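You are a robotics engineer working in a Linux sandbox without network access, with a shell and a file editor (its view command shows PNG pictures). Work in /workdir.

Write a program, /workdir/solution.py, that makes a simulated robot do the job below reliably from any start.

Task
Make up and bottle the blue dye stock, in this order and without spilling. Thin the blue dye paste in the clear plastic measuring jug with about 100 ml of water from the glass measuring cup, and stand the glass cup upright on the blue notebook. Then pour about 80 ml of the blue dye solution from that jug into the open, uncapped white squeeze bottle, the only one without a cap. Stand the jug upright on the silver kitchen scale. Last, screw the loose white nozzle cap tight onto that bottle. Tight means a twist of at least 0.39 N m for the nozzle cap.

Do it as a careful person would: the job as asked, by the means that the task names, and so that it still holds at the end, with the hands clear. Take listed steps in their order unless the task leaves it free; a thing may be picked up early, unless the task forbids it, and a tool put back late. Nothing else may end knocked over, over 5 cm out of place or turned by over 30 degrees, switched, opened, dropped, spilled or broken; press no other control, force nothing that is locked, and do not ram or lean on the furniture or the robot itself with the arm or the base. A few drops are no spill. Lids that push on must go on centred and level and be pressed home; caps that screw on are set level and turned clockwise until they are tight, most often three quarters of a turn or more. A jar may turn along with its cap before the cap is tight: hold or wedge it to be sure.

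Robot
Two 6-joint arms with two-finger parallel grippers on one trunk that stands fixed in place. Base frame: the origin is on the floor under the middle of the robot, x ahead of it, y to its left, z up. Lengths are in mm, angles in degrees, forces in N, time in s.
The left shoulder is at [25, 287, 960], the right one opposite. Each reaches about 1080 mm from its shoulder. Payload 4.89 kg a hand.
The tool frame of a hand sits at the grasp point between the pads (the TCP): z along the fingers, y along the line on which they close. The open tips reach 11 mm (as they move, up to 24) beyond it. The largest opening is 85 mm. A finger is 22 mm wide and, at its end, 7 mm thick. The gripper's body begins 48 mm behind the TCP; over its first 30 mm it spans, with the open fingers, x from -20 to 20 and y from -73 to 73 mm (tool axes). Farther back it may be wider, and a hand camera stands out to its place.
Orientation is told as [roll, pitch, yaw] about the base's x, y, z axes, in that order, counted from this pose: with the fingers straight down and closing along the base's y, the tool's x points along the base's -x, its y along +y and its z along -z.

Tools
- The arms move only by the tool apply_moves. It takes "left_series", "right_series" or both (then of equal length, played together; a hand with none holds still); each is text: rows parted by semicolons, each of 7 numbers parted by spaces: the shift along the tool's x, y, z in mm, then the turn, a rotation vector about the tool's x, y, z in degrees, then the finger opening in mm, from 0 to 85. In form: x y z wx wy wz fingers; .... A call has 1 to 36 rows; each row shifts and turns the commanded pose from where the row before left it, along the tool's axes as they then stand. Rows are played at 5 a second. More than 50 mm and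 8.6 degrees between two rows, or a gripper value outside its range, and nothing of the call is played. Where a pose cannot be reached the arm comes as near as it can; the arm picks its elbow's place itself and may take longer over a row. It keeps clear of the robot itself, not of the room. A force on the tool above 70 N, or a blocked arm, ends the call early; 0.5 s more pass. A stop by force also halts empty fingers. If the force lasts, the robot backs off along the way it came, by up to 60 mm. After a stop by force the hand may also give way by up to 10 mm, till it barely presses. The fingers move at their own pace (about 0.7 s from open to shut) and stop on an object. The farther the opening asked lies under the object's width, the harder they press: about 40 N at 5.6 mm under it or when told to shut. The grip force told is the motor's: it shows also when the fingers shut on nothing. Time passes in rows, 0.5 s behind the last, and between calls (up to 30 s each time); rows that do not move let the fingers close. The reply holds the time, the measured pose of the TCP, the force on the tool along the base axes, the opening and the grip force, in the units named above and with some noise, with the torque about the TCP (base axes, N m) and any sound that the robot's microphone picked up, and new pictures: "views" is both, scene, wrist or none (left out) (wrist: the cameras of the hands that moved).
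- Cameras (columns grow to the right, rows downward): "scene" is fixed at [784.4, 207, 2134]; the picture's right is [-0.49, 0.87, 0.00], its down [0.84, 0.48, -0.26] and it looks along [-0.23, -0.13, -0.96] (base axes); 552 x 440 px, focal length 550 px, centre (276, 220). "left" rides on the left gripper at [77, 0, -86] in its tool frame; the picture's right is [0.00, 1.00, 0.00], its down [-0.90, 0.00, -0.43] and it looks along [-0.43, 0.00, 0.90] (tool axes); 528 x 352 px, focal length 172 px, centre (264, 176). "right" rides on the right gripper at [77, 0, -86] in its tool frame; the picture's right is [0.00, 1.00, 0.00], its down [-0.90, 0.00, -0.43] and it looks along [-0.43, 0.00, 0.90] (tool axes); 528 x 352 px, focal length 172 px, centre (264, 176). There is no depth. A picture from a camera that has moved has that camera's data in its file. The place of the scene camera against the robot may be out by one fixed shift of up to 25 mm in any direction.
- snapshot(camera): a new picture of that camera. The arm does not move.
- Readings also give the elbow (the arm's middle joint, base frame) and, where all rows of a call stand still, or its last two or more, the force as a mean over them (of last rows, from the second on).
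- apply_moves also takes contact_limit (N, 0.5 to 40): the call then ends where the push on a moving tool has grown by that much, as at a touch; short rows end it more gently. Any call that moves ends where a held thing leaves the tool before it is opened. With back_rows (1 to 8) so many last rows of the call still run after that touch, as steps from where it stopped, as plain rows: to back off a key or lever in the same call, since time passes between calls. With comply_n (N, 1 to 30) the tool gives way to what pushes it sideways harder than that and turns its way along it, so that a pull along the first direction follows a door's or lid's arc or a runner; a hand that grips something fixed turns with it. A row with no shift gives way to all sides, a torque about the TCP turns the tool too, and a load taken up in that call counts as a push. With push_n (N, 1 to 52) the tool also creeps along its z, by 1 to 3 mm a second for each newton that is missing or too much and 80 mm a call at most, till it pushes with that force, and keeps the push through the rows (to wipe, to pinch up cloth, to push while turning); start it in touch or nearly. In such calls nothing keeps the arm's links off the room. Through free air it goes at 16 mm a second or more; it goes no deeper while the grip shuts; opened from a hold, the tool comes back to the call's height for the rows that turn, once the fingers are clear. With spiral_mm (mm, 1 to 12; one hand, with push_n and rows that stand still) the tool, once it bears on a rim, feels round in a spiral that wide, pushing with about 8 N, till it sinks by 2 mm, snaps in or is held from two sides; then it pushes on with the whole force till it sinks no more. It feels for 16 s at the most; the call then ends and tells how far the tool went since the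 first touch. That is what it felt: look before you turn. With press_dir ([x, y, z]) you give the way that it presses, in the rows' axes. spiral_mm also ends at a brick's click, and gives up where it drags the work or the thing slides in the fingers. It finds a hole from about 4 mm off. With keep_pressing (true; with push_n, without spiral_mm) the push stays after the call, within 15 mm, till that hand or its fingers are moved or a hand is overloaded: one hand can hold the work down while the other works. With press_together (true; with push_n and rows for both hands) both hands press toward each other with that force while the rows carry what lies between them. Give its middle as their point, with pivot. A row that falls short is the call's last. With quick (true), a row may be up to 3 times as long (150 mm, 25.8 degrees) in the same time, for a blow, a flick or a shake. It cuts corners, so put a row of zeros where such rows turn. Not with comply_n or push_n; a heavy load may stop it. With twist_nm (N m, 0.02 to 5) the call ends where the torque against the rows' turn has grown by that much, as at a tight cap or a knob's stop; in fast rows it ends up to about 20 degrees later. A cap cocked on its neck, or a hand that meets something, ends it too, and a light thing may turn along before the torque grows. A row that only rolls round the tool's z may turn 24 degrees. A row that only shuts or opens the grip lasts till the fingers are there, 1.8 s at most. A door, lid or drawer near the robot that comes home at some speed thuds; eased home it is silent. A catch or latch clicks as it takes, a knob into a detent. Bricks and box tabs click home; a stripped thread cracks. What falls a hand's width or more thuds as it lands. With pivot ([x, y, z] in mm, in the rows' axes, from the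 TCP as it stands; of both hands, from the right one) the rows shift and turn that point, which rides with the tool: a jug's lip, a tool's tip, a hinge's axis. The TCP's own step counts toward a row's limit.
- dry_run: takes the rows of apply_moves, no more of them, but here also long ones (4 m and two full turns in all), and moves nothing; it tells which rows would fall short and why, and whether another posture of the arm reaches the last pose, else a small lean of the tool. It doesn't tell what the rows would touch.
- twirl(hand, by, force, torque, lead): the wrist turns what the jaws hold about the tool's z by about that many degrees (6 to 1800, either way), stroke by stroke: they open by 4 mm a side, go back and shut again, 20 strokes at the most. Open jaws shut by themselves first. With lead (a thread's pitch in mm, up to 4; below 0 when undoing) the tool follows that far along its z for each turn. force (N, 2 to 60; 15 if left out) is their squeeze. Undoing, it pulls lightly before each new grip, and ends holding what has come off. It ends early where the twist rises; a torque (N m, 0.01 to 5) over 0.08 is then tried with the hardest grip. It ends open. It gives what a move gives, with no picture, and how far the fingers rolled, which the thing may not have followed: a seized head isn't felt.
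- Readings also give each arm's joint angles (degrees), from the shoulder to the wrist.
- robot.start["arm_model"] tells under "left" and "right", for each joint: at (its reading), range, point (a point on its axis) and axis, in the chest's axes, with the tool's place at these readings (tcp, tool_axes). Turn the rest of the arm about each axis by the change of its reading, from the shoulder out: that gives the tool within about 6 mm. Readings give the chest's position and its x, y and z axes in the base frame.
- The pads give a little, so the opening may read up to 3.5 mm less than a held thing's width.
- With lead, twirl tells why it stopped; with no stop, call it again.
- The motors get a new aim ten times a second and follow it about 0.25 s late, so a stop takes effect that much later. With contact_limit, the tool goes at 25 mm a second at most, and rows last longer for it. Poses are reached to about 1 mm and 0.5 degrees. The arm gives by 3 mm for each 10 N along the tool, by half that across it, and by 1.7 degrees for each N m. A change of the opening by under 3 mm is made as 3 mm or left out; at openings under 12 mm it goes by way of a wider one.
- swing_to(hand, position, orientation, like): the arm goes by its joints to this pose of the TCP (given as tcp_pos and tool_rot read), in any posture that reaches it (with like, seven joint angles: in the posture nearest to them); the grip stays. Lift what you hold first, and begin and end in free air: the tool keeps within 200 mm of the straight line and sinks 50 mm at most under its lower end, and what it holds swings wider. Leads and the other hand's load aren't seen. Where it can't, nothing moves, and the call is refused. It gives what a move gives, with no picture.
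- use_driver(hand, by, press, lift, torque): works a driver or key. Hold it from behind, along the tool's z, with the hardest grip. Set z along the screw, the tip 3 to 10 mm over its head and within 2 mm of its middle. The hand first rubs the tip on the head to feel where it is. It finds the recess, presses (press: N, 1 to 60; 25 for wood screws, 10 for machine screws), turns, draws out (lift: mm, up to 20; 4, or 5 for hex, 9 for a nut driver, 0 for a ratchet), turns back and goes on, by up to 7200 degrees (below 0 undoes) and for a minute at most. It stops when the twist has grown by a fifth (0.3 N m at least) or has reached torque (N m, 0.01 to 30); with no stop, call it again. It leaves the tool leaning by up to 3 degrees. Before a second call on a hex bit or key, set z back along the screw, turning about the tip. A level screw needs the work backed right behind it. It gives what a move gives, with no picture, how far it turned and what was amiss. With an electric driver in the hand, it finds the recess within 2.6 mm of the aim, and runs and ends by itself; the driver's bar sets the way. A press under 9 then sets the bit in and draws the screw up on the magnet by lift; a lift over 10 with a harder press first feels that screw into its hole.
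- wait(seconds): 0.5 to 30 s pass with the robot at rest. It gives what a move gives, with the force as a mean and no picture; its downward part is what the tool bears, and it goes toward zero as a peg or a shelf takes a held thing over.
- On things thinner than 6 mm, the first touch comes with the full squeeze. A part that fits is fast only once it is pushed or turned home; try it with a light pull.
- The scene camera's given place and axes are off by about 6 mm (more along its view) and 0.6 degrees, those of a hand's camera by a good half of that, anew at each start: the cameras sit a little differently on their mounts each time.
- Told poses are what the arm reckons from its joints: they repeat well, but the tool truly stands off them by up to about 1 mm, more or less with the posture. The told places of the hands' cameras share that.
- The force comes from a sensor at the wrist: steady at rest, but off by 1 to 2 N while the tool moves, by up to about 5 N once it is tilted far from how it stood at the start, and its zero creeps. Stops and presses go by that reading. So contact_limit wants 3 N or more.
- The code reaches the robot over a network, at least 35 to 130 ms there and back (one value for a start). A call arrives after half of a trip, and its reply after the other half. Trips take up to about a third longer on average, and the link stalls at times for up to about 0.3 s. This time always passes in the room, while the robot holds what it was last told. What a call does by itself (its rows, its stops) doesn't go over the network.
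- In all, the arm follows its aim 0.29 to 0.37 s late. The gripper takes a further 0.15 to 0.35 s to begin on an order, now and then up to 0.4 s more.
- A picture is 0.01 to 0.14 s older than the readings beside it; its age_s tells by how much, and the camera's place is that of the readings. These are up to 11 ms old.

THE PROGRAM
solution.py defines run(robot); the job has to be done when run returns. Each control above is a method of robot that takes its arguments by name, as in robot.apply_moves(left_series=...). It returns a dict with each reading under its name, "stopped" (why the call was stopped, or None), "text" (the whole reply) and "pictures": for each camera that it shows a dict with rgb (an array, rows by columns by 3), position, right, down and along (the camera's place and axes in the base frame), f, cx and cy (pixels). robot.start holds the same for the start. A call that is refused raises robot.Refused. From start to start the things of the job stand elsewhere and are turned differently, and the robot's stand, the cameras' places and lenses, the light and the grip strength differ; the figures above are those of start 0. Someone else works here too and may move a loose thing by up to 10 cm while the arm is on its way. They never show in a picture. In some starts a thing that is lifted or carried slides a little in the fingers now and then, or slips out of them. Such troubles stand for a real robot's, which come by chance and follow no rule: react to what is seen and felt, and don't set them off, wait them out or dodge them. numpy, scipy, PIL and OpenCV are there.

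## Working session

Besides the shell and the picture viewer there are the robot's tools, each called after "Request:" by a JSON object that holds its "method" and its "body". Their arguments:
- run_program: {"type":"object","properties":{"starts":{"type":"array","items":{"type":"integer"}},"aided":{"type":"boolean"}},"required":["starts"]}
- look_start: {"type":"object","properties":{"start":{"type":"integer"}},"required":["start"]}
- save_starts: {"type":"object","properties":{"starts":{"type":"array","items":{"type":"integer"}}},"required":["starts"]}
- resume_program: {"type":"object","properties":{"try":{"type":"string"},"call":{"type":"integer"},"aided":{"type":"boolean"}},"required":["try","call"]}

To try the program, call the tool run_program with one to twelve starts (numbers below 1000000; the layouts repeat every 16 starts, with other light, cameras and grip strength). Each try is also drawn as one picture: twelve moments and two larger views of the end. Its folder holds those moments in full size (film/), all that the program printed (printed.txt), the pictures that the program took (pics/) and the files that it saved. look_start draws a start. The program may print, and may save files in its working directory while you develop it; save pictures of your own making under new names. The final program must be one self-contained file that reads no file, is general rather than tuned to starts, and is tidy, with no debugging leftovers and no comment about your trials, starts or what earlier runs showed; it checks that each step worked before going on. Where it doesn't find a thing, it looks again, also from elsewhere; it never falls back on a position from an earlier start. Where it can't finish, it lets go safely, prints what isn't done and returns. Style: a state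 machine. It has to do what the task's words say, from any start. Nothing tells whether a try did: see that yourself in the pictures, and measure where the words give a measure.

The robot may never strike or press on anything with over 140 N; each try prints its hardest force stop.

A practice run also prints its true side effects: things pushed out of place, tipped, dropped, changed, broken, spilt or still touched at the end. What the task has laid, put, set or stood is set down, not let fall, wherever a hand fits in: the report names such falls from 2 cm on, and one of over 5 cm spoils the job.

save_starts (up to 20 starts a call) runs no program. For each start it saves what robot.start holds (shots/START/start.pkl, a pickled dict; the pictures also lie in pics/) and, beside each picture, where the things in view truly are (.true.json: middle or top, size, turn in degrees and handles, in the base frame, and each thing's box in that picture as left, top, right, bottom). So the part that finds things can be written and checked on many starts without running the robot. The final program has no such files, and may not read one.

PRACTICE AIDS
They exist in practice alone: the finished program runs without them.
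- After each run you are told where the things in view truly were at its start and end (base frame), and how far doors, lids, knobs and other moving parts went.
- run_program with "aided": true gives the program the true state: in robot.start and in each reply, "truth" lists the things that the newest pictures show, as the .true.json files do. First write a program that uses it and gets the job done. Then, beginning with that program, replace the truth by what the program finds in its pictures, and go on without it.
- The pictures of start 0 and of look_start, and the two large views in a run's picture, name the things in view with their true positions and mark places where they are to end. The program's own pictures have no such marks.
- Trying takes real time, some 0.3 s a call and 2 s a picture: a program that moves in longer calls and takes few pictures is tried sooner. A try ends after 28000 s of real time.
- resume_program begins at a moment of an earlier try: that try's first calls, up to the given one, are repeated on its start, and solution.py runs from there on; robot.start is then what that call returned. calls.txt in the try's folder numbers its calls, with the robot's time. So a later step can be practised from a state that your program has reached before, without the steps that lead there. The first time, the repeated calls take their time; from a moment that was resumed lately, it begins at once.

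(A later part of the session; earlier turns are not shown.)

View /workdir/dev/m0.png

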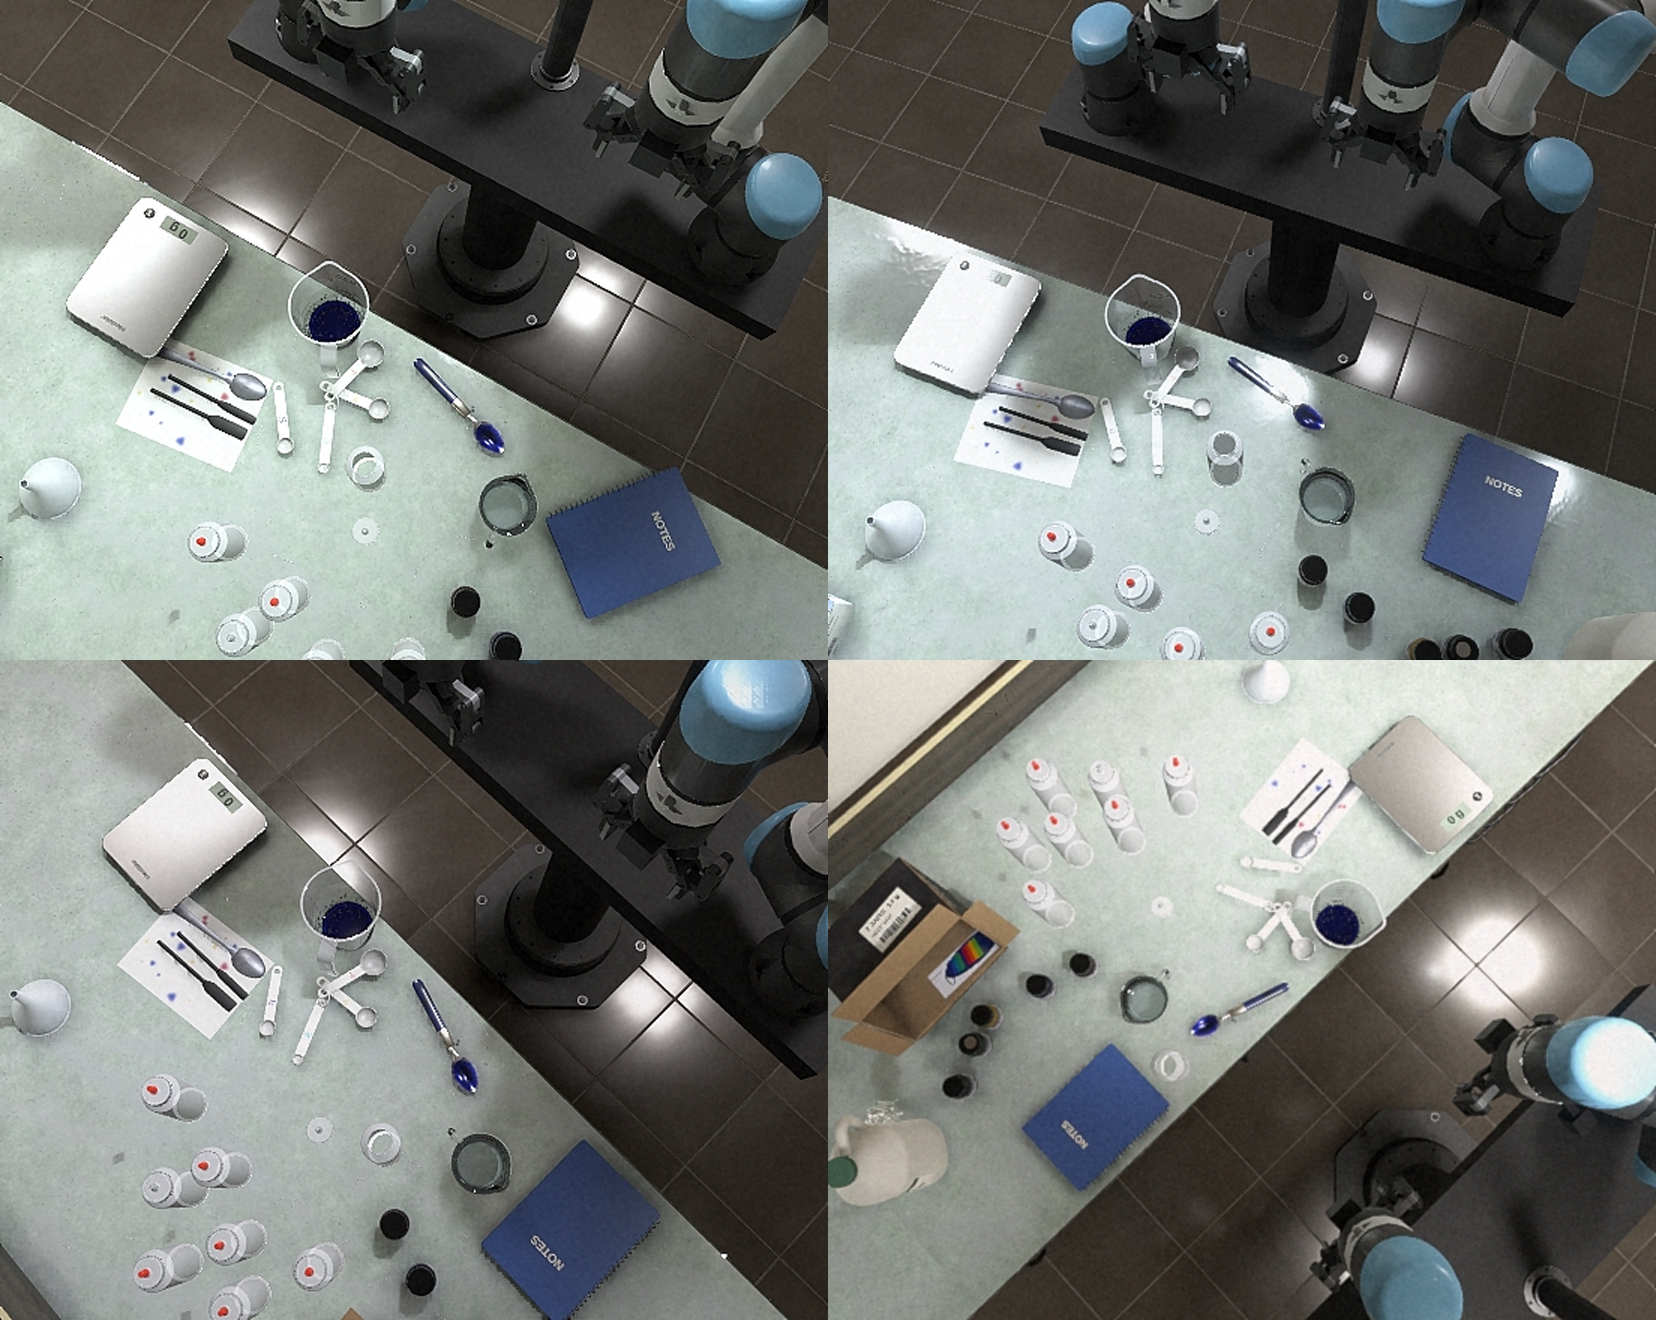

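View /workdir/dev/m1.png

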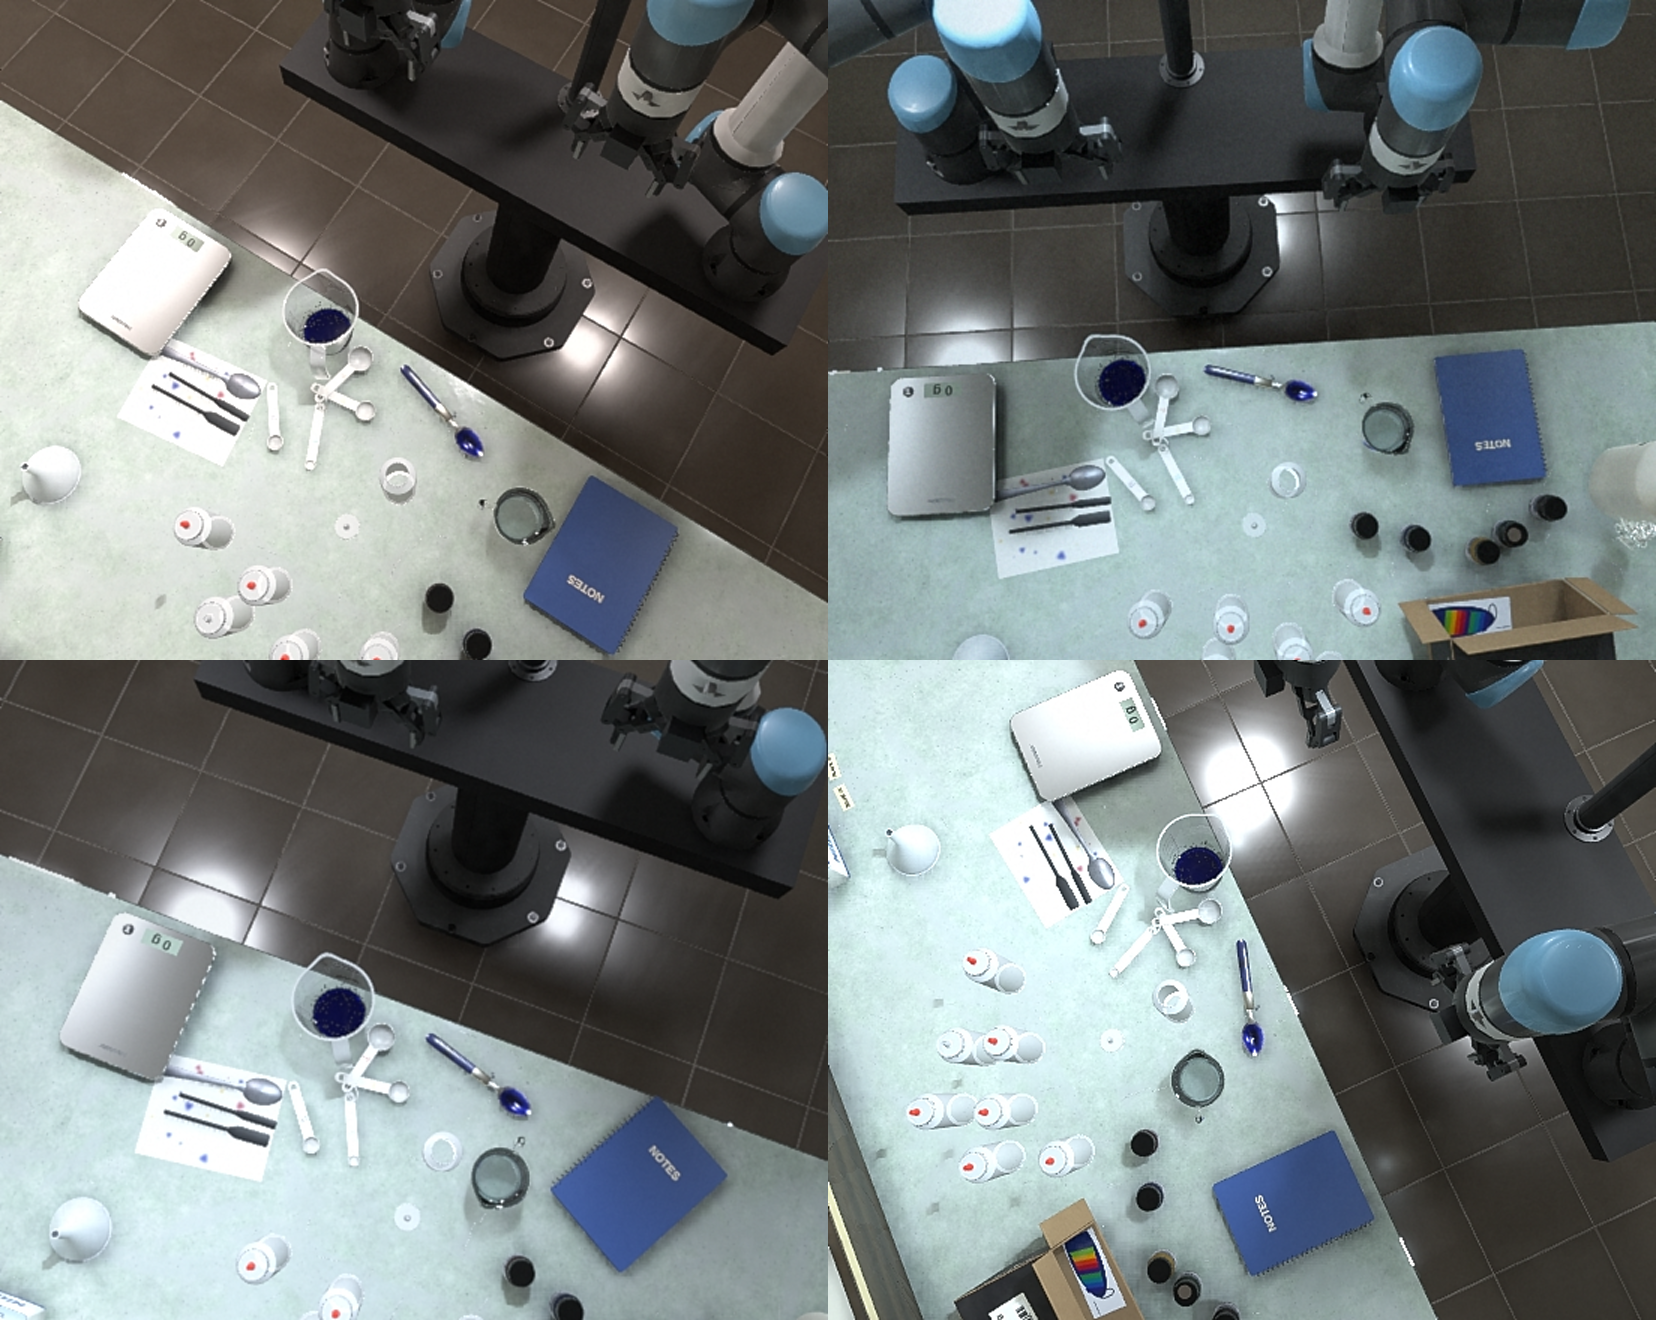

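View /workdir/dev/m2.png

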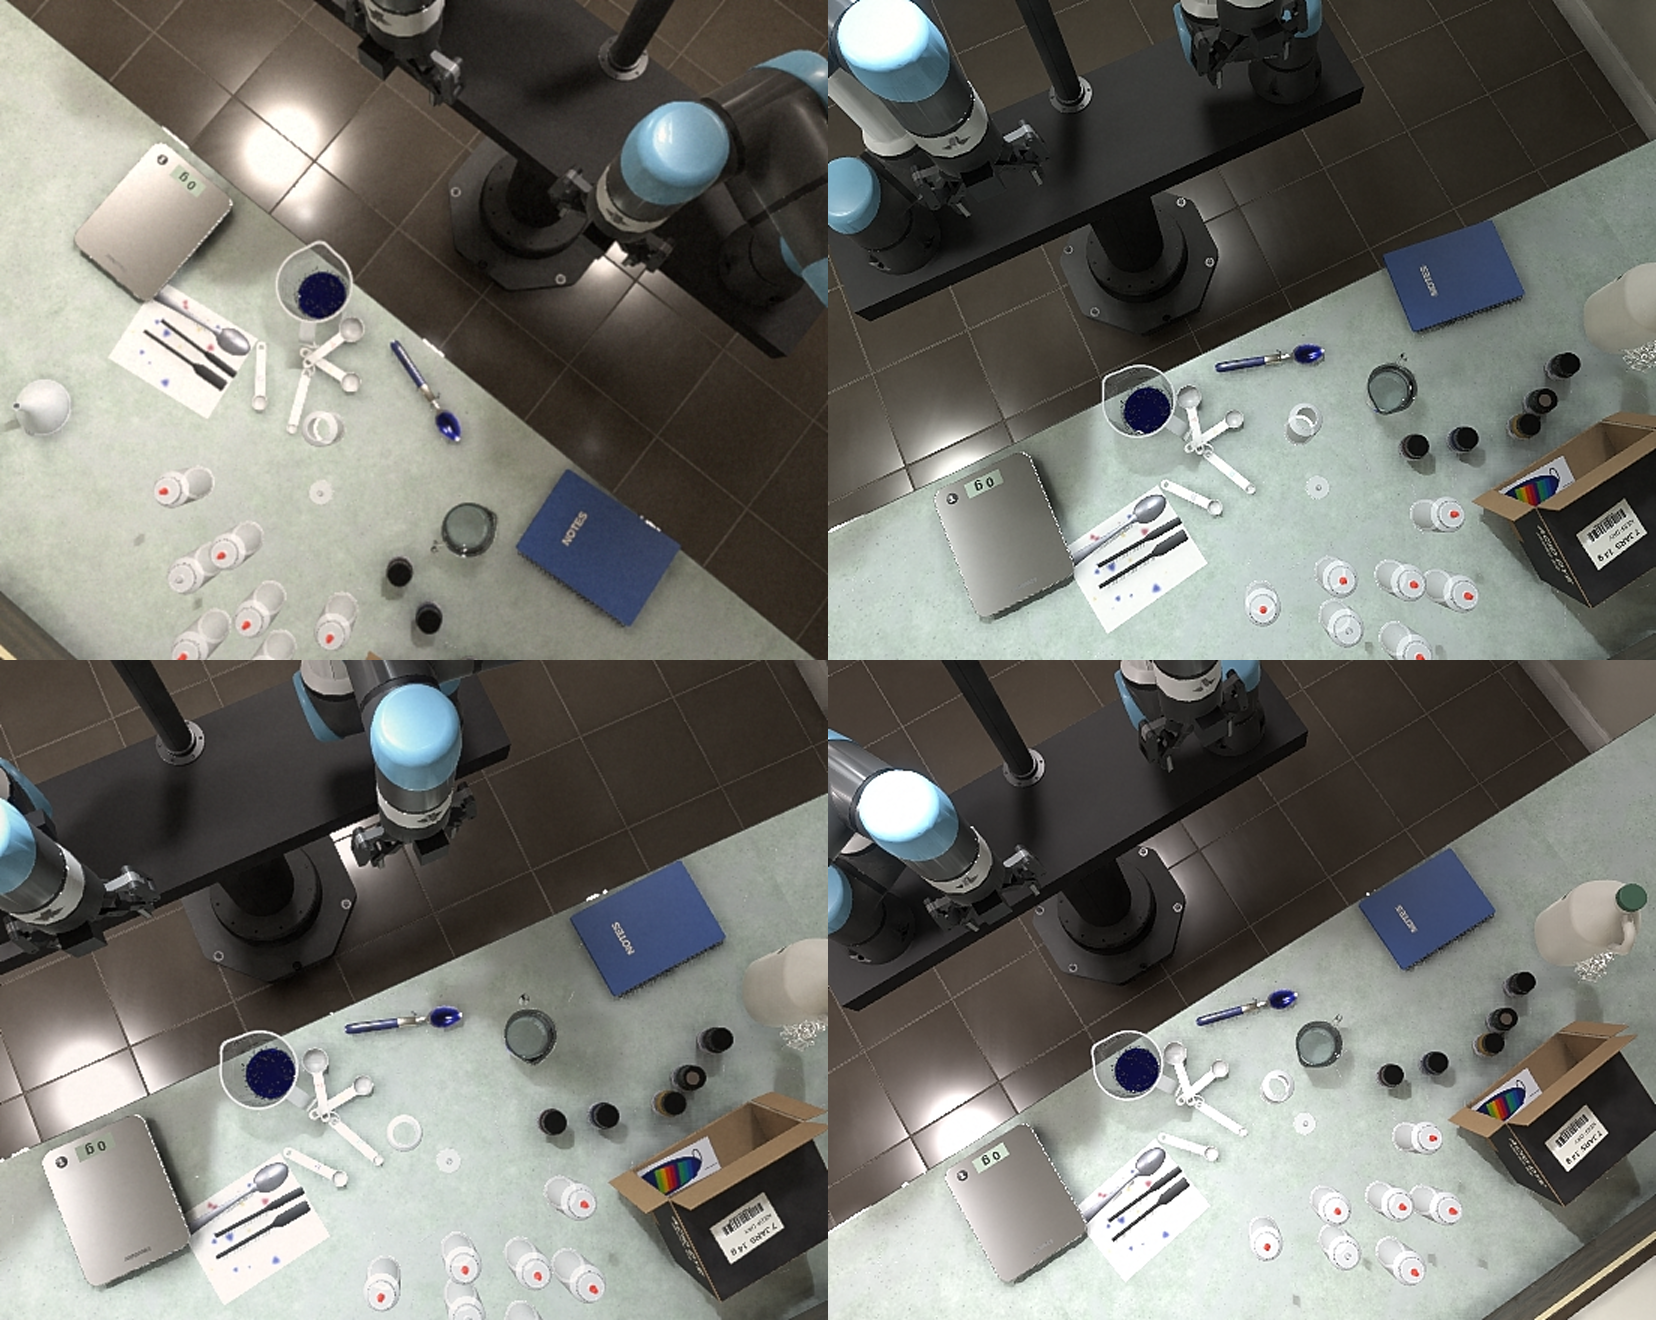

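View /workdir/dev/m3.png

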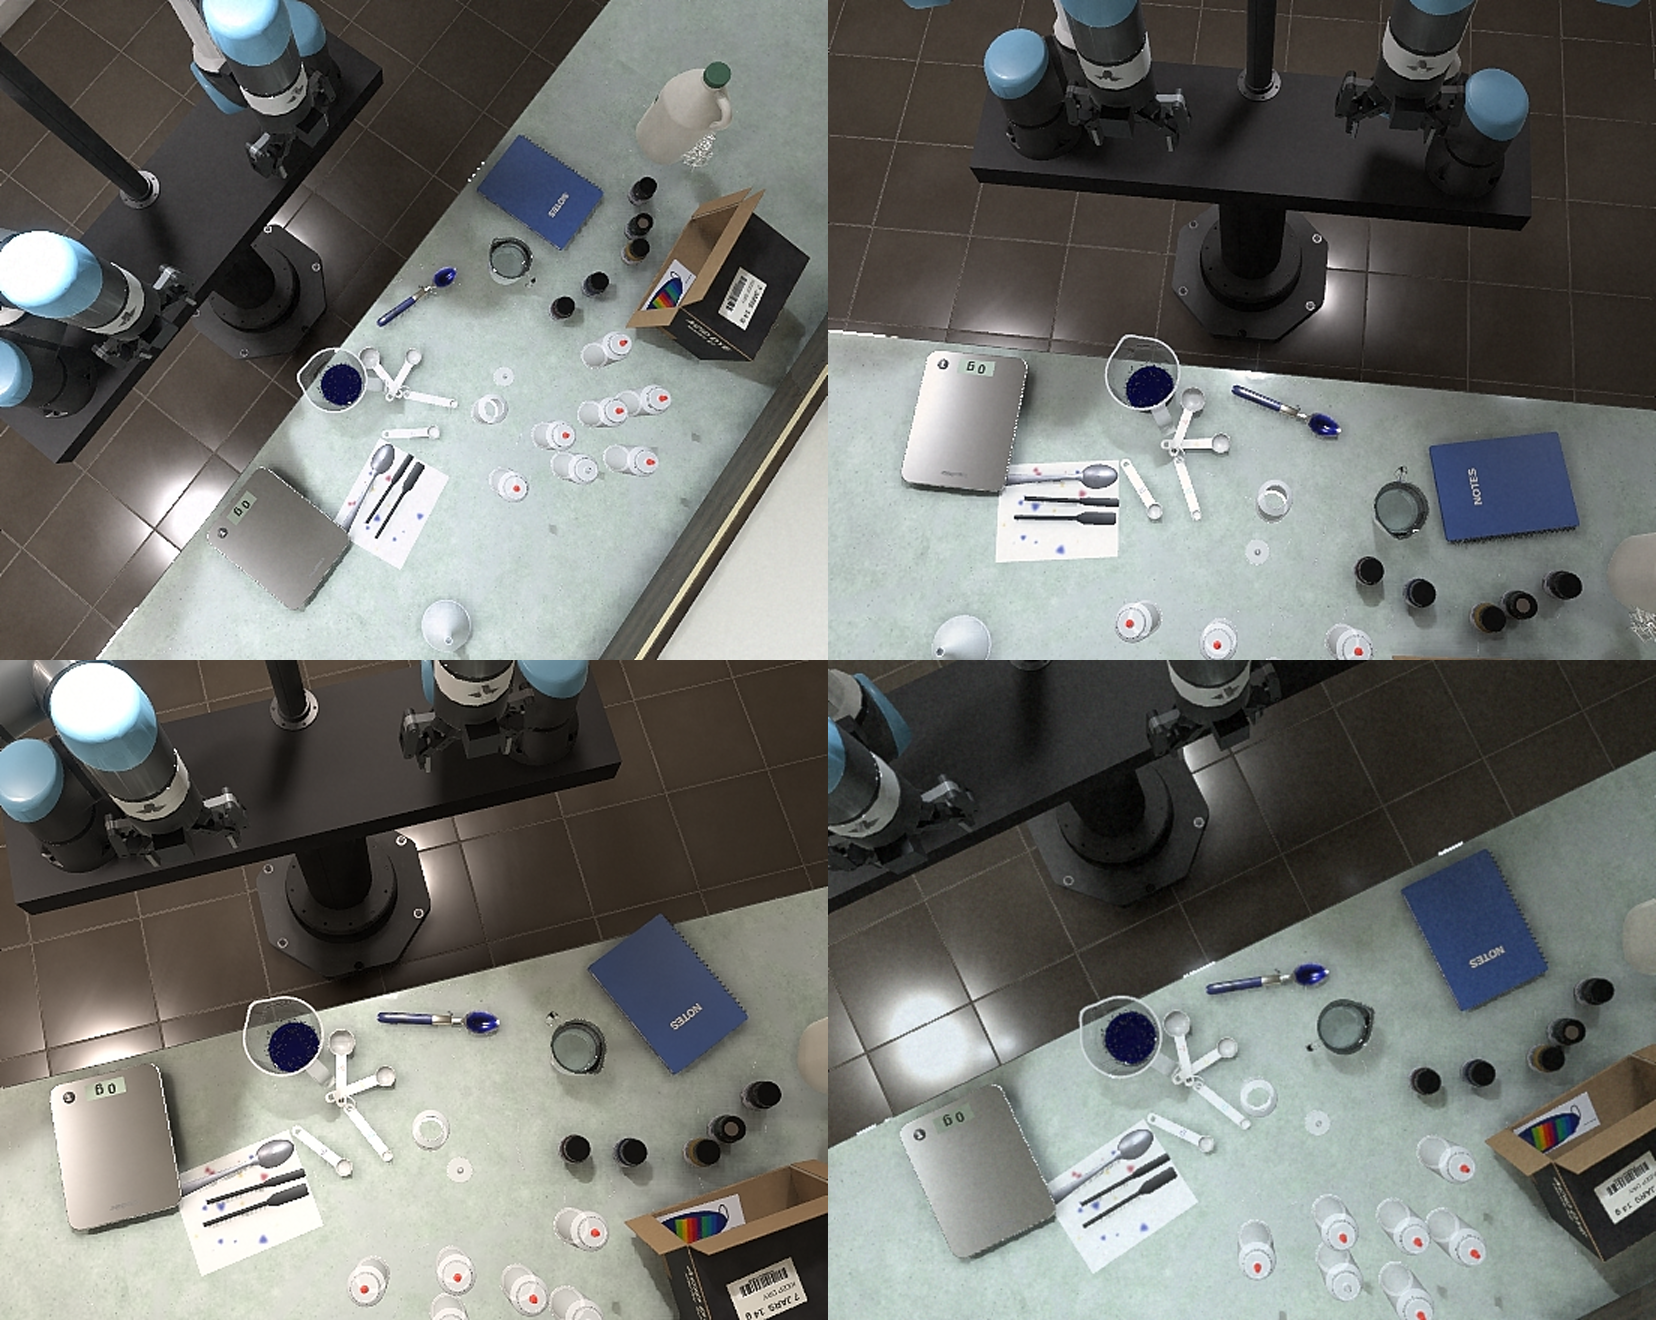

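```bash
cd /workdir; cat > dev/base.py <<'E'
import math, pickle, time
import numpy as np, cv2
from scipy.spatial.transform import Rotation as Rot, Slerp
R0 = np.diag([-1.0, 1.0, -1.0])
def rz(a): return Rot.from_euler('z', a, degrees=True).as_matrix()
def ry(a): return Rot.from_euler('y', a, degrees=True).as_matrix()
def rx(a): return Rot.from_euler('x', a, degrees=True).as_matrix()
def from_rpy(r): return Rot.from_euler('xyz', r, degrees=True).as_matrix() @ R0
def to_rpy(R): return Rot.from_matrix(R @ R0.T).as_euler('xyz', degrees=True)
def V(*a): return np.array(a, float)
class Bot:
    def __init__(s, robot):
        s.r = robot; s.last = robot.start; s.n = 0
        s.grip = {h: min(85, s.last[h + '_grip_width']) for h in ('left', 'right')}
        s.log = []
    def pose(s, h): return np.array(s.last[h + '_tcp_pos']), from_rpy(s.last[h + '_tool_rot'])
    def note(s, r):
        s.last = {**s.last, **r}
        return r
    def path(s, h, poses, grip=None, step=40, ang=7.5, **kw):
        if grip is not None: s.grip[h] = grip
        p, R = s.pose(h); rows = []
        for q, Q in poses:
            q = np.array(q, float)
            rv = Rot.from_matrix(R.T @ Q).as_rotvec()
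            n = max(1, math.ceil(max(np.linalg.norm(q - p) / step, np.degrees(np.linalg.norm(rv)) / ang)))
            d = (q - p) / n; dR = Rot.from_rotvec(rv / n).as_matrix()
            for i in range(n):
                rows.append([*(R.T @ d), *np.degrees(rv / n), s.grip[h]]); R = R @ dR
            p = q
        for i in range(0, len(rows), 36):
            r = s.note(s.r.apply_moves(**{h + '_series': '; '.join(' '.join('%.3f' % v for v in row) for row in rows[i:i + 36])}, **kw))
            if r['stopped']:
                print('STOP', r['stopped']); break
        e = np.linalg.norm(s.pose(h)[0] - p)
        if e > 3: print('short', h, round(e, 1), r['text'][:300])
        return r
    def go(s, h, p, R, **kw): return s.path(h, [(p, R)], **kw)
    def snap(s, cam, name=None):
        r = s.note(s.r.snapshot(camera=cam))
        if name: pickle.dump({k: v for k, v in r.items()}, open(name + '.pkl', 'wb'))
        return r['pictures'][cam]
def cam_pose(target, dist, yaw, elev):
    """tool pose whose camera looks at target from dist, heading yaw, looking down by elev (90 = straight down)"""
    R = rz(yaw) @ ry(-(90 - elev) + 25.5) @ R0
    along = R @ V(-0.43, 0, 0.903)
    c = np.array(target, float) - dist * along
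    return c - R @ V(77, 0, -86), R
E
cat > dev/p1.py <<'E'
def run(robot):
    b = Bot(robot)
    T = {t['name']: t for t in robot.start['truth']} if isinstance(robot.start['truth'], list) else robot.start['truth']
    print(T)
    cup = V(*T['glass measuring cup']['centre']); jug = V(*T['plastic measuring jug']['centre']); bot = V(*T['squeeze bottle']['centre'])
    r = robot.wait(seconds=2); print(r['text'])
    for i in range(5):
        r = robot.wait(seconds=1); print(r['left_wrist_force'], r['left_wrist_torque'], r['right_wrist_force'])
    for i in range(3):
        r = robot.wait(seconds=5); print(r['left_wrist_force'], r['left_wrist_torque'], r['right_wrist_force'])
    h = 'left'
    def view(name, tgt, dist, yaw, elev):
        p, R = cam_pose(tgt, dist, yaw, elev)
        print(name, p.round(), to_rpy(R).round())
        r = b.go(h, p, R)
        b.snap(h, name)
        print(b.last[h + '_tcp_pos'], b.last[h + '_tool_rot'], b.last[h + '_joint angles'], b.last[h + '_wrist_force'])
    view('cup_top', cup + V(0, 0, 43), 170, 0, 80)
    view('cup_45', cup + V(0, 0, 20), 200, 0, 45)
    view('cup_45b', cup + V(0, 0, 20), 200, -60, 45)
    view('cup_side', cup + V(0, 0, 20), 200, -75, 25)
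    b.go(h, V(500, 300, 1200), R0)
    view('bot_top', bot + V(0, 0, 80), 170, 0, 80)
    view('bot_45', bot + V(0, 0, 50), 210, 0, 40)
    b.go(h, V(450, 300, 1250), R0)
    h = 'right'
    view('jug_top', jug + V(0, 0, 56), 180, 0, 80)
    view('jug_45', jug + V(0, 0, 30), 230, 60, 45)
    view('jug_side', jug + V(0, 0, 20), 230, 100, 25)
    b.go(h, V(500, -200, 1200), R0)
    b.go(h, V(700, -20, 1200), R0)
    cap = jug + V(225, 132, -40)
    view('cap_top', cap, 240, 90, 75)
    view('cap_45', cap, 200, 90, 45)
    r = robot.snapshot(camera='scene'); print(r['text']); print(r.keys())
E
cat dev/base.py dev/p1.py > solution.py
```

```text
(no output)
```

Request:
{"method": "run_program", "body": {"starts": [0], "aided": true}}

```text
start 0: the program ran to its end; ended at 65 s after 36 calls; force stops 0; side effects: none; picture: runs/002_start0/film.png
truly, at the start (base frame, mm): glass measuring cup middle [675.0, 285.0, 943.0], turned -177.0 degrees; plastic measuring jug middle [565.0, -61.0, 956.0], turned -149.0 degrees; notebook middle [606.0, 467.0, 906.0], turned 51.0 degrees; squeeze bottle middle [718.0, 93.0, 981.0], turned -86.0 degrees; kitchen scale pan top [648.0, -360.0, 918.0], turned -90.0 degrees
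truly, at the end (base frame, mm): glass measuring cup middle [675.0, 285.0, 943.0], turned -177.0 degrees; plastic measuring jug middle [565.0, -61.0, 956.0], turned -149.0 degrees; notebook middle [606.0, 467.0, 906.0], turned 51.0 degrees; squeeze bottle middle [718.0, 93.0, 981.0], turned -86.0 degrees; squeeze bottle middle [902.0, -31.0, 981.0], turned -168.0 degrees; eighth-teaspoon measure middle [703.0, 10.0, 903.0], turned to -0.0 degrees (shut -70.0, open 70.0); nozzle cap middle [790.0, 130.0, 917.0], turned -90.0 degrees; squeeze bottle middle [917.0, 86.0, 981.0], turned 51.0 degrees; nozzle cap middle [902.0, -31.0, 1068.0], turned -168.0 degrees; nozzle tip cover middle [902.0, -31.0, 1080.0], turned -168.0 degrees; nozzle cap middle [917.0, 86.0, 1068.0], turned 51.0 degrees; half-teaspoon measure middle [711.0, -63.0, 902.0], turned 40.0 degrees; nozzle tip cover middle [917.0, 86.0, 1080.0], turned 51.0 degrees; spoon ring middle [653.0, -8.0, 912.0], turned to -0.0 degrees (shut -40.0, open 40.0); teaspoon measure middle [632.0, 15.0, 902.0], turned 97.0 degrees; squeeze bottle middle [978.0, 62.0, 981.0], turned 98.0 degrees
truly, parts that move: near side box flap turns from -178 (shut) to 20 (open) degrees: 0 at the start, 0 to 0 on the way, 0 at the end; eighth-teaspoon measure turns from -70 (shut) to 70 (open) degrees: -0 at the start, -0 to -0 on the way, -0 at the end; spoon ring turns from -40 (shut) to 40 (open) degrees: -0 at the start, -0 to -0 on the way, -0 at the end; kitchen scale tare button slides from 0 (shut) to 2 (open) mm: -0 at the start, -0 to -0 on the way, -0 at the end
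0] [0.04, -0.01, 0.01] [-0.1, 0.1, -0.1]
[-0.1, -0.3, 0.0] [0.04, -0.03, 0.0] [-0.1, 0.2, 0.3]
[-0.1, -0.1, -0.2] [0.02, -0.02, 0.01] [-0.1, 0.2, 0.1]
[-0.3, -0.3, 0.3] [0.04, -0.04, 0.0] [-0.1, 0.1, 0.3]
cup_top [ 697.  285. 1050.] [ 0. 16.  0.]
[697.0, 284.5, 1050.1] [-0.1, 15.5, -0.2] [0.1, 30.3, 0.0, 62.2, 76.9, 89.9, 0.0] [-0.2, 1.1, 0.2]
cup_45 [ 635.  285. 1049.] [  0. -19.   0.]
[634.6, 284.7, 1048.9] [0.2, -19.4, -0.2] [0.2, 4.6, 0.0, 106.3, 130.3, 90.3, 0.1] [0.3, -0.8, 0.2]
cup_45b [ 655.  320. 1049.] [  0. -19. -60.]
[654.4, 320.2, 1049.3] [0.0, -19.8, -59.6] [-11.0, 8.6, 0.0, 98.5, 113.8, 71.3, -69.5] [0.2, -0.9, 0.0]
cup_side [ 658.  350. 1030.] [  0. -40. -75.]
[658.5, 350.0, 1030.7] [0.3, -39.0, -75.2] [-21.6, 11.6, 0.0, 100.8, 107.2, 51.3, -98.5] [1.2, -0.5, 0.6]
bot_top [ 740.   93. 1125.] [ 0. 16.  0.]
short left 5.2 clock: 42.4
left_tcp_pos: [735.6, 96.1, 1125.2]
left_tool_rot: [-0.4, 15.2, 0.0]
left_wrist_force: [-0.4, 0.8, 0.4]
left_wrist_torque: [-0.08, -0.04, 0.06]
left_grip_width: 85.2
left_finger_force: 0.2
left_joint angles: [14.0, 57.7, 0.0, 2.0, 45.1, 86.0, 13.5]
left_elbow: [406.9, 326.2, 1187.1]
left
[735.6, 96.1, 1125.2] [-0.4, 15.2, 0.0] [14.0, 57.7, 0.0, 2.0, 45.1, 86.0, 13.5] [-0.4, 0.8, 0.4]
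bot_45 [ 663.   93. 1120.] [  0. -25.   0.]
[662.8, 93.6, 1119.6] [0.3, -24.4, -0.3] [20.2, 14.6, 0.0, 85.7, 123.4, 98.4, 18.2] [0.9, -1.5, -0.4]
jug_top [ 585.  -61. 1086.] [ 0. 16.  0.]
[585.0, -60.6, 1085.7] [0.0, 15.4, 0.2] [20.2, 26.3, 0.0, 63.3, 75.1, 84.8, 19.4] [-0.2, 0.9, 0.6]
jug_45 [ 534. -114. 1093.] [  0. -19.  60.]
[534.3, -113.7, 1093.8] [0.1, -19.7, 59.8] [12.8, -0.6, 0.0, 103.4, 116.4, 75.6, -45.4] [0.2, 1.4, 0.6]
jug_side [ 581. -154. 1056.] [ -0. -40. 100.]
[582.0, -154.2, 1055.7] [0.1, -39.5, 99.9] [-2.1, 9.7, 0.0, 98.0, 98.0, 51.5, -105.4] [0.6, 1.9, 0.6]
cap_top [ 790.   69. 1049.] [-0. 11. 90.]
short right 143.4 clock: 62.0
left_tcp_pos: [449.3, 299.7, 1249.2]
left_tool_rot: [-0.2, 0.1, 0.0]
left_wrist_force: [-0.1, -0.1, -0.6]
left_wrist_torque: [0.04, -0.02, -0.02]
left_grip_width: 85.2
left_finger_force: 0.0
left_joint angles: [-2.1, -12.2, 0.0, 85.0, 72.7, 89.8, -2.2]
left_elbow: [-28.9, 409.9, 1375.0]

[723.0, 2.4, 1157.1] [-1.6, 2.5, 24.0] [23.2, 55.9, 0.0, 2.6, 56.0, 91.6, -0.7] [0.4, 0.2, 0.7]
cap_45 [ 790.   31. 1002.] [  0. -19.  90.]
[790.5, 30.5, 1002.2] [-0.2, -19.4, 90.1] [17.5, 48.1, 0.0, 45.5, 99.8, 71.5, -71.6] [-0.3, 1.1, 0.9]
taken
dict_keys(['stopped', 'text', 'taken', 'truth', 'pictures'])
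```

```bash
cd /workdir; ls runs/002_start0 runs/002_start0/*/ | head -60; head -c 3500 runs/002_start0/printed.txt | tail -c 2500; cat > dev/mont.py <<'E'
import sys, pickle, numpy as np, cv2, glob
# usage: mont.py out cols scale crop(x0,y0,x1,y1 or -) files...
out, cols, sc, crop = sys.argv[1], int(sys.argv[2]), float(sys.argv[3]), sys.argv[4]
ims=[]
for f in sys.argv[5:]:
    if f.endswith('.pkl'):
        d=pickle.load(open(f,'rb')); p=d['pictures'] if 'pictures' in d else {'a':d}
        im=list(p.values())[0]['rgb'][:,:,::-1]
    else: im=cv2.imread(f)
    if crop!='-':
        x0,y0,x1,y1=map(int,crop.split(',')); im=im[y0:y1,x0:x1]
    im=cv2.resize(im,None,fx=sc,fy=sc,interpolation=cv2.INTER_CUBIC if sc>=1 else cv2.INTER_AREA)
    cv2.putText(im,f.split('/')[-1][:-4],(3,14),0,0.5,(0,255,255),1); ims.append(im)
H=max(i.shape[0] for i in ims);W=max(i.shape[1] for i in ims)
ims=[cv2.copyMakeBorder(i,0,H-i.shape[0],0,W-i.shape[1],0) for i in ims]
while len(ims)%cols: ims.append(np.zeros_like(ims[0]))
cv2.imwrite(out,np.vstack([np.hstack(ims[i:i+cols]) for i in range(0,len(ims),cols)]))
E
cd runs/002_start0; python3 ../../dev/mont.py ../../dev/a.png 2 3.2 154,86,374,266 cup_top.pkl cup_45.pkl cup_45b.pkl cup_side.pkl
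```

```text
runs/002_start0:
bot_45.pkl
bot_top.pkl
calls.txt
cap_45.pkl
cap_top.pkl
cup_45.pkl
cup_45b.pkl
cup_side.pkl
cup_top.pkl
film
film.png
jug_45.pkl
jug_side.pkl
jug_top.pkl
pics
printed.txt
solution.py

runs/002_start0/film/:
00_0s.png
01_6s.png
02_16s.png
03_22s.png
04_27s.png
05_32s.png
06_47s.png
07_52s.png
08_58s.png
09_65s.png
10_65s.png
11_65s.png

runs/002_start0/pics/:
000_left.json
000_left.png
000_right.json
000_right.png
000_scene.json
000_scene.png
015_left.json
015_left.png
018_left.json
018_left.png
020_left.json
020_left.png
022_left.json
022_left.png
026_left.json
026_left.png
028_left.json
028_left.png
032_right.json
032_right.png
035_right.json
035_right.png
037_right.json
037_right.png
042_right.json
042_right.png
85.2
left_finger_force: 0.0
left_joint angles: [14.7, -15.8, 0.0, 71.5, 55.9, 90.0, 14.7]
left_elbow: [-52.9, 443.1, 1369.2]
right_tcp_pos: [375.0, -99.2, 1319.9]
right_tool_rot: [0.0, 0.0, 0.0]
right_wrist_force: [0.0, -0.1, 0.3]
right_mean force: [-0.04, 0.09, 0.11]
right_wrist_torque: [0.01, 0.01, 0.0]
right_grip_width: 85.2
right_finger_force: 0.0
right_joint angles: [28.2, -2.8, 0.0, 65.9, 63.1, 90.0, 28.2]
right_elbow: [39.0, -423.0, 1384.8]
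chest position: [0.0, 0.0, 960.1]
chest axes: [[1.0, 0.0, 0.0], [0.0, 1.0, 0.0], [0.0, 0.0, 1.0]]
[0.3, -0.3, 0.2] [0.05, 0.03, 0.02] [0.0, 0.0, 0.2]
[-0.2, -0.1, -0.2] [0.01, -0.03, 0.0] [-0.2, 0.2, 0.0]
[-0.1, -0.4, 0.1] [0.05, -0.03, 0.01] [0.0, 0.0, 0.2]
[0.0, -0.5, 0.1] [0.07, 0.0, 0.0] [0.0, 0.2, 0.1]
[0.0, -0.2, 0.0] [0.04, -0.01, 0.01] [-0.1, 0.1, -0.1]
[-0.1, -0.3, 0.0] [0.04, -0.03, 0.0] [-0.1, 0.2, 0.3]
[-0.1, -0.1, -0.2] [0.02, -0.02, 0.01] [-0.1, 0.2, 0.1]
[-0.3, -0.3, 0.3] [0.04, -0.04, 0.0] [-0.1, 0.1, 0.3]
cup_top [ 697.  285. 1050.] [ 0. 16.  0.]
[697.0, 284.5, 1050.1] [-0.1, 15.5, -0.2] [0.1, 30.3, 0.0, 62.2, 76.9, 89.9, 0.0] [-0.2, 1.1, 0.2]
cup_45 [ 635.  285. 1049.] [  0. -19.   0.]
[634.6, 284.7, 1048.9] [0.2, -19.4, -0.2] [0.2, 4.6, 0.0, 106.3, 130.3, 90.3, 0.1] [0.3, -0.8, 0.2]
cup_45b [ 655.  320. 1049.] [  0. -19. -60.]
[654.4, 320.2, 1049.3] [0.0, -19.8, -59.6] [-11.0, 8.6, 0.0, 98.5, 113.8, 71.3, -69.5] [0.2, -0.9, 0.0]
cup_side [ 658.  350. 1030.] [  0. -40. -75.]
[658.5, 350.0, 1030.7] [0.3, -39.0, -75.2] [-21.6, 11.6, 0.0, 100.8, 107.2, 51.3, -98.5] [1.2, -0.5, 0.6]
bot_top [ 740.   93. 1125.] [ 0. 16.  0.]
short left 5.2 clock: 42.4
left_tcp_pos: [735.6, 96.1, 1125.2]
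left_tool_rot: [-0.4, 15.2, 0.0]
left_wrist_force: [-0.4, 0.8, 0.4]
left_wrist_torque: [-0.08, -0.04, 0.06]
left_grip_width: 85.2
left_finger_force: 0.2
left_joint angles: [14.0, 57.7, 0.0, 2.0, 45.1, 86.0, 13.5]
left_elbow: [406.9, 326.2, 1187.1]
left
[735.6, 96.1, 1125.2] [-0.4, 15.2, 0.0] [14.0, 57.7, 0.0, 2.0, 45.1, 86.0, 13.5] [-0.4, 0.8, 0.4]
bot_45 [ 663.   93. 1120.] [  0. -25.   0.]
[662.8, 93.6, 1119.6] [0.3, -24.4, -0.3] [20.2, 14.6, 0.0, 85.7, 123.4, 98.4, 18.2] [0.9, -1.5, -0.4]
jug_top [ 585.  -61. 1086.] [ 0. 16.  0.]
[585.0, -60.6, 1085.7] [0.0, 15.4, 0.2] [20.2, 26.3, 0.0, 63.3, 75.1, 84.8, 19.4] [-0.2, 0.9, 0.6]
jug_45 [ 534. -114. 1093.] [  0. -19.  60.]
[534.3, -113.7, 1093.8] [0.1, -19.7, 59.8] [12.8, -0.6, 0.0, 103.4, 116.4, 75.6, -45.4] [0.2, 1.4, 0.6]
jug_side [ 581. -154. 1056.] [ -0. -40. 100
```

View /workdir/dev/a.png

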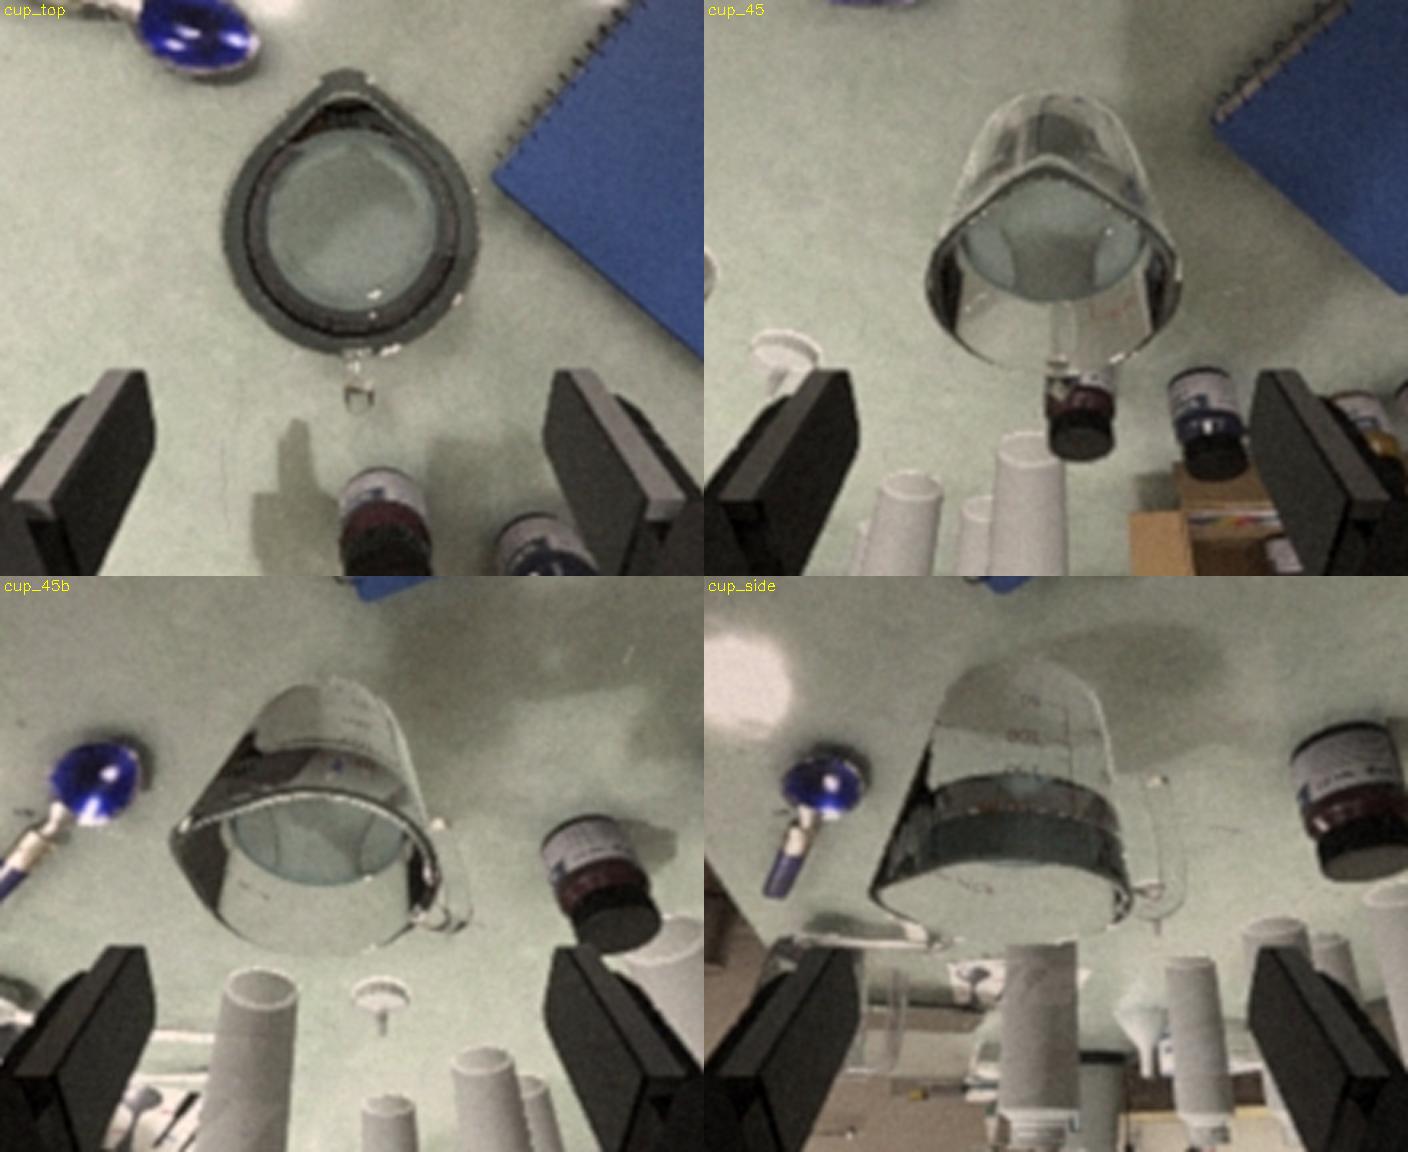

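```bash
cd /workdir/runs/002_start0; python3 ../../dev/mont.py ../../dev/a.png 3 2.4 154,76,374,286 jug_top.pkl jug_45.pkl jug_side.pkl bot_top.pkl bot_45.pkl cap_45.pkl; cat calls.txt | head -20 | cut -c1-200
```

```text
1 2.6 s wait
2 4.2 s wait
3 5.7 s wait
4 7.3 s wait
5 8.9 s wait
6 10.4 s wait
7 16.0 s wait
8 21.6 s wait
9 27.2 s wait
10 30.5 s apply_moves
11 30.6 s snapshot
12 32.4 s apply_moves
13 32.4 s snapshot
14 34.8 s apply_moves
15 34.9 s snapshot
16 36.4 s apply_moves
17 36.5 s snapshot
18 39.7 s apply_moves
19 42.4 s apply_moves
20 42.5 s snapshot
```

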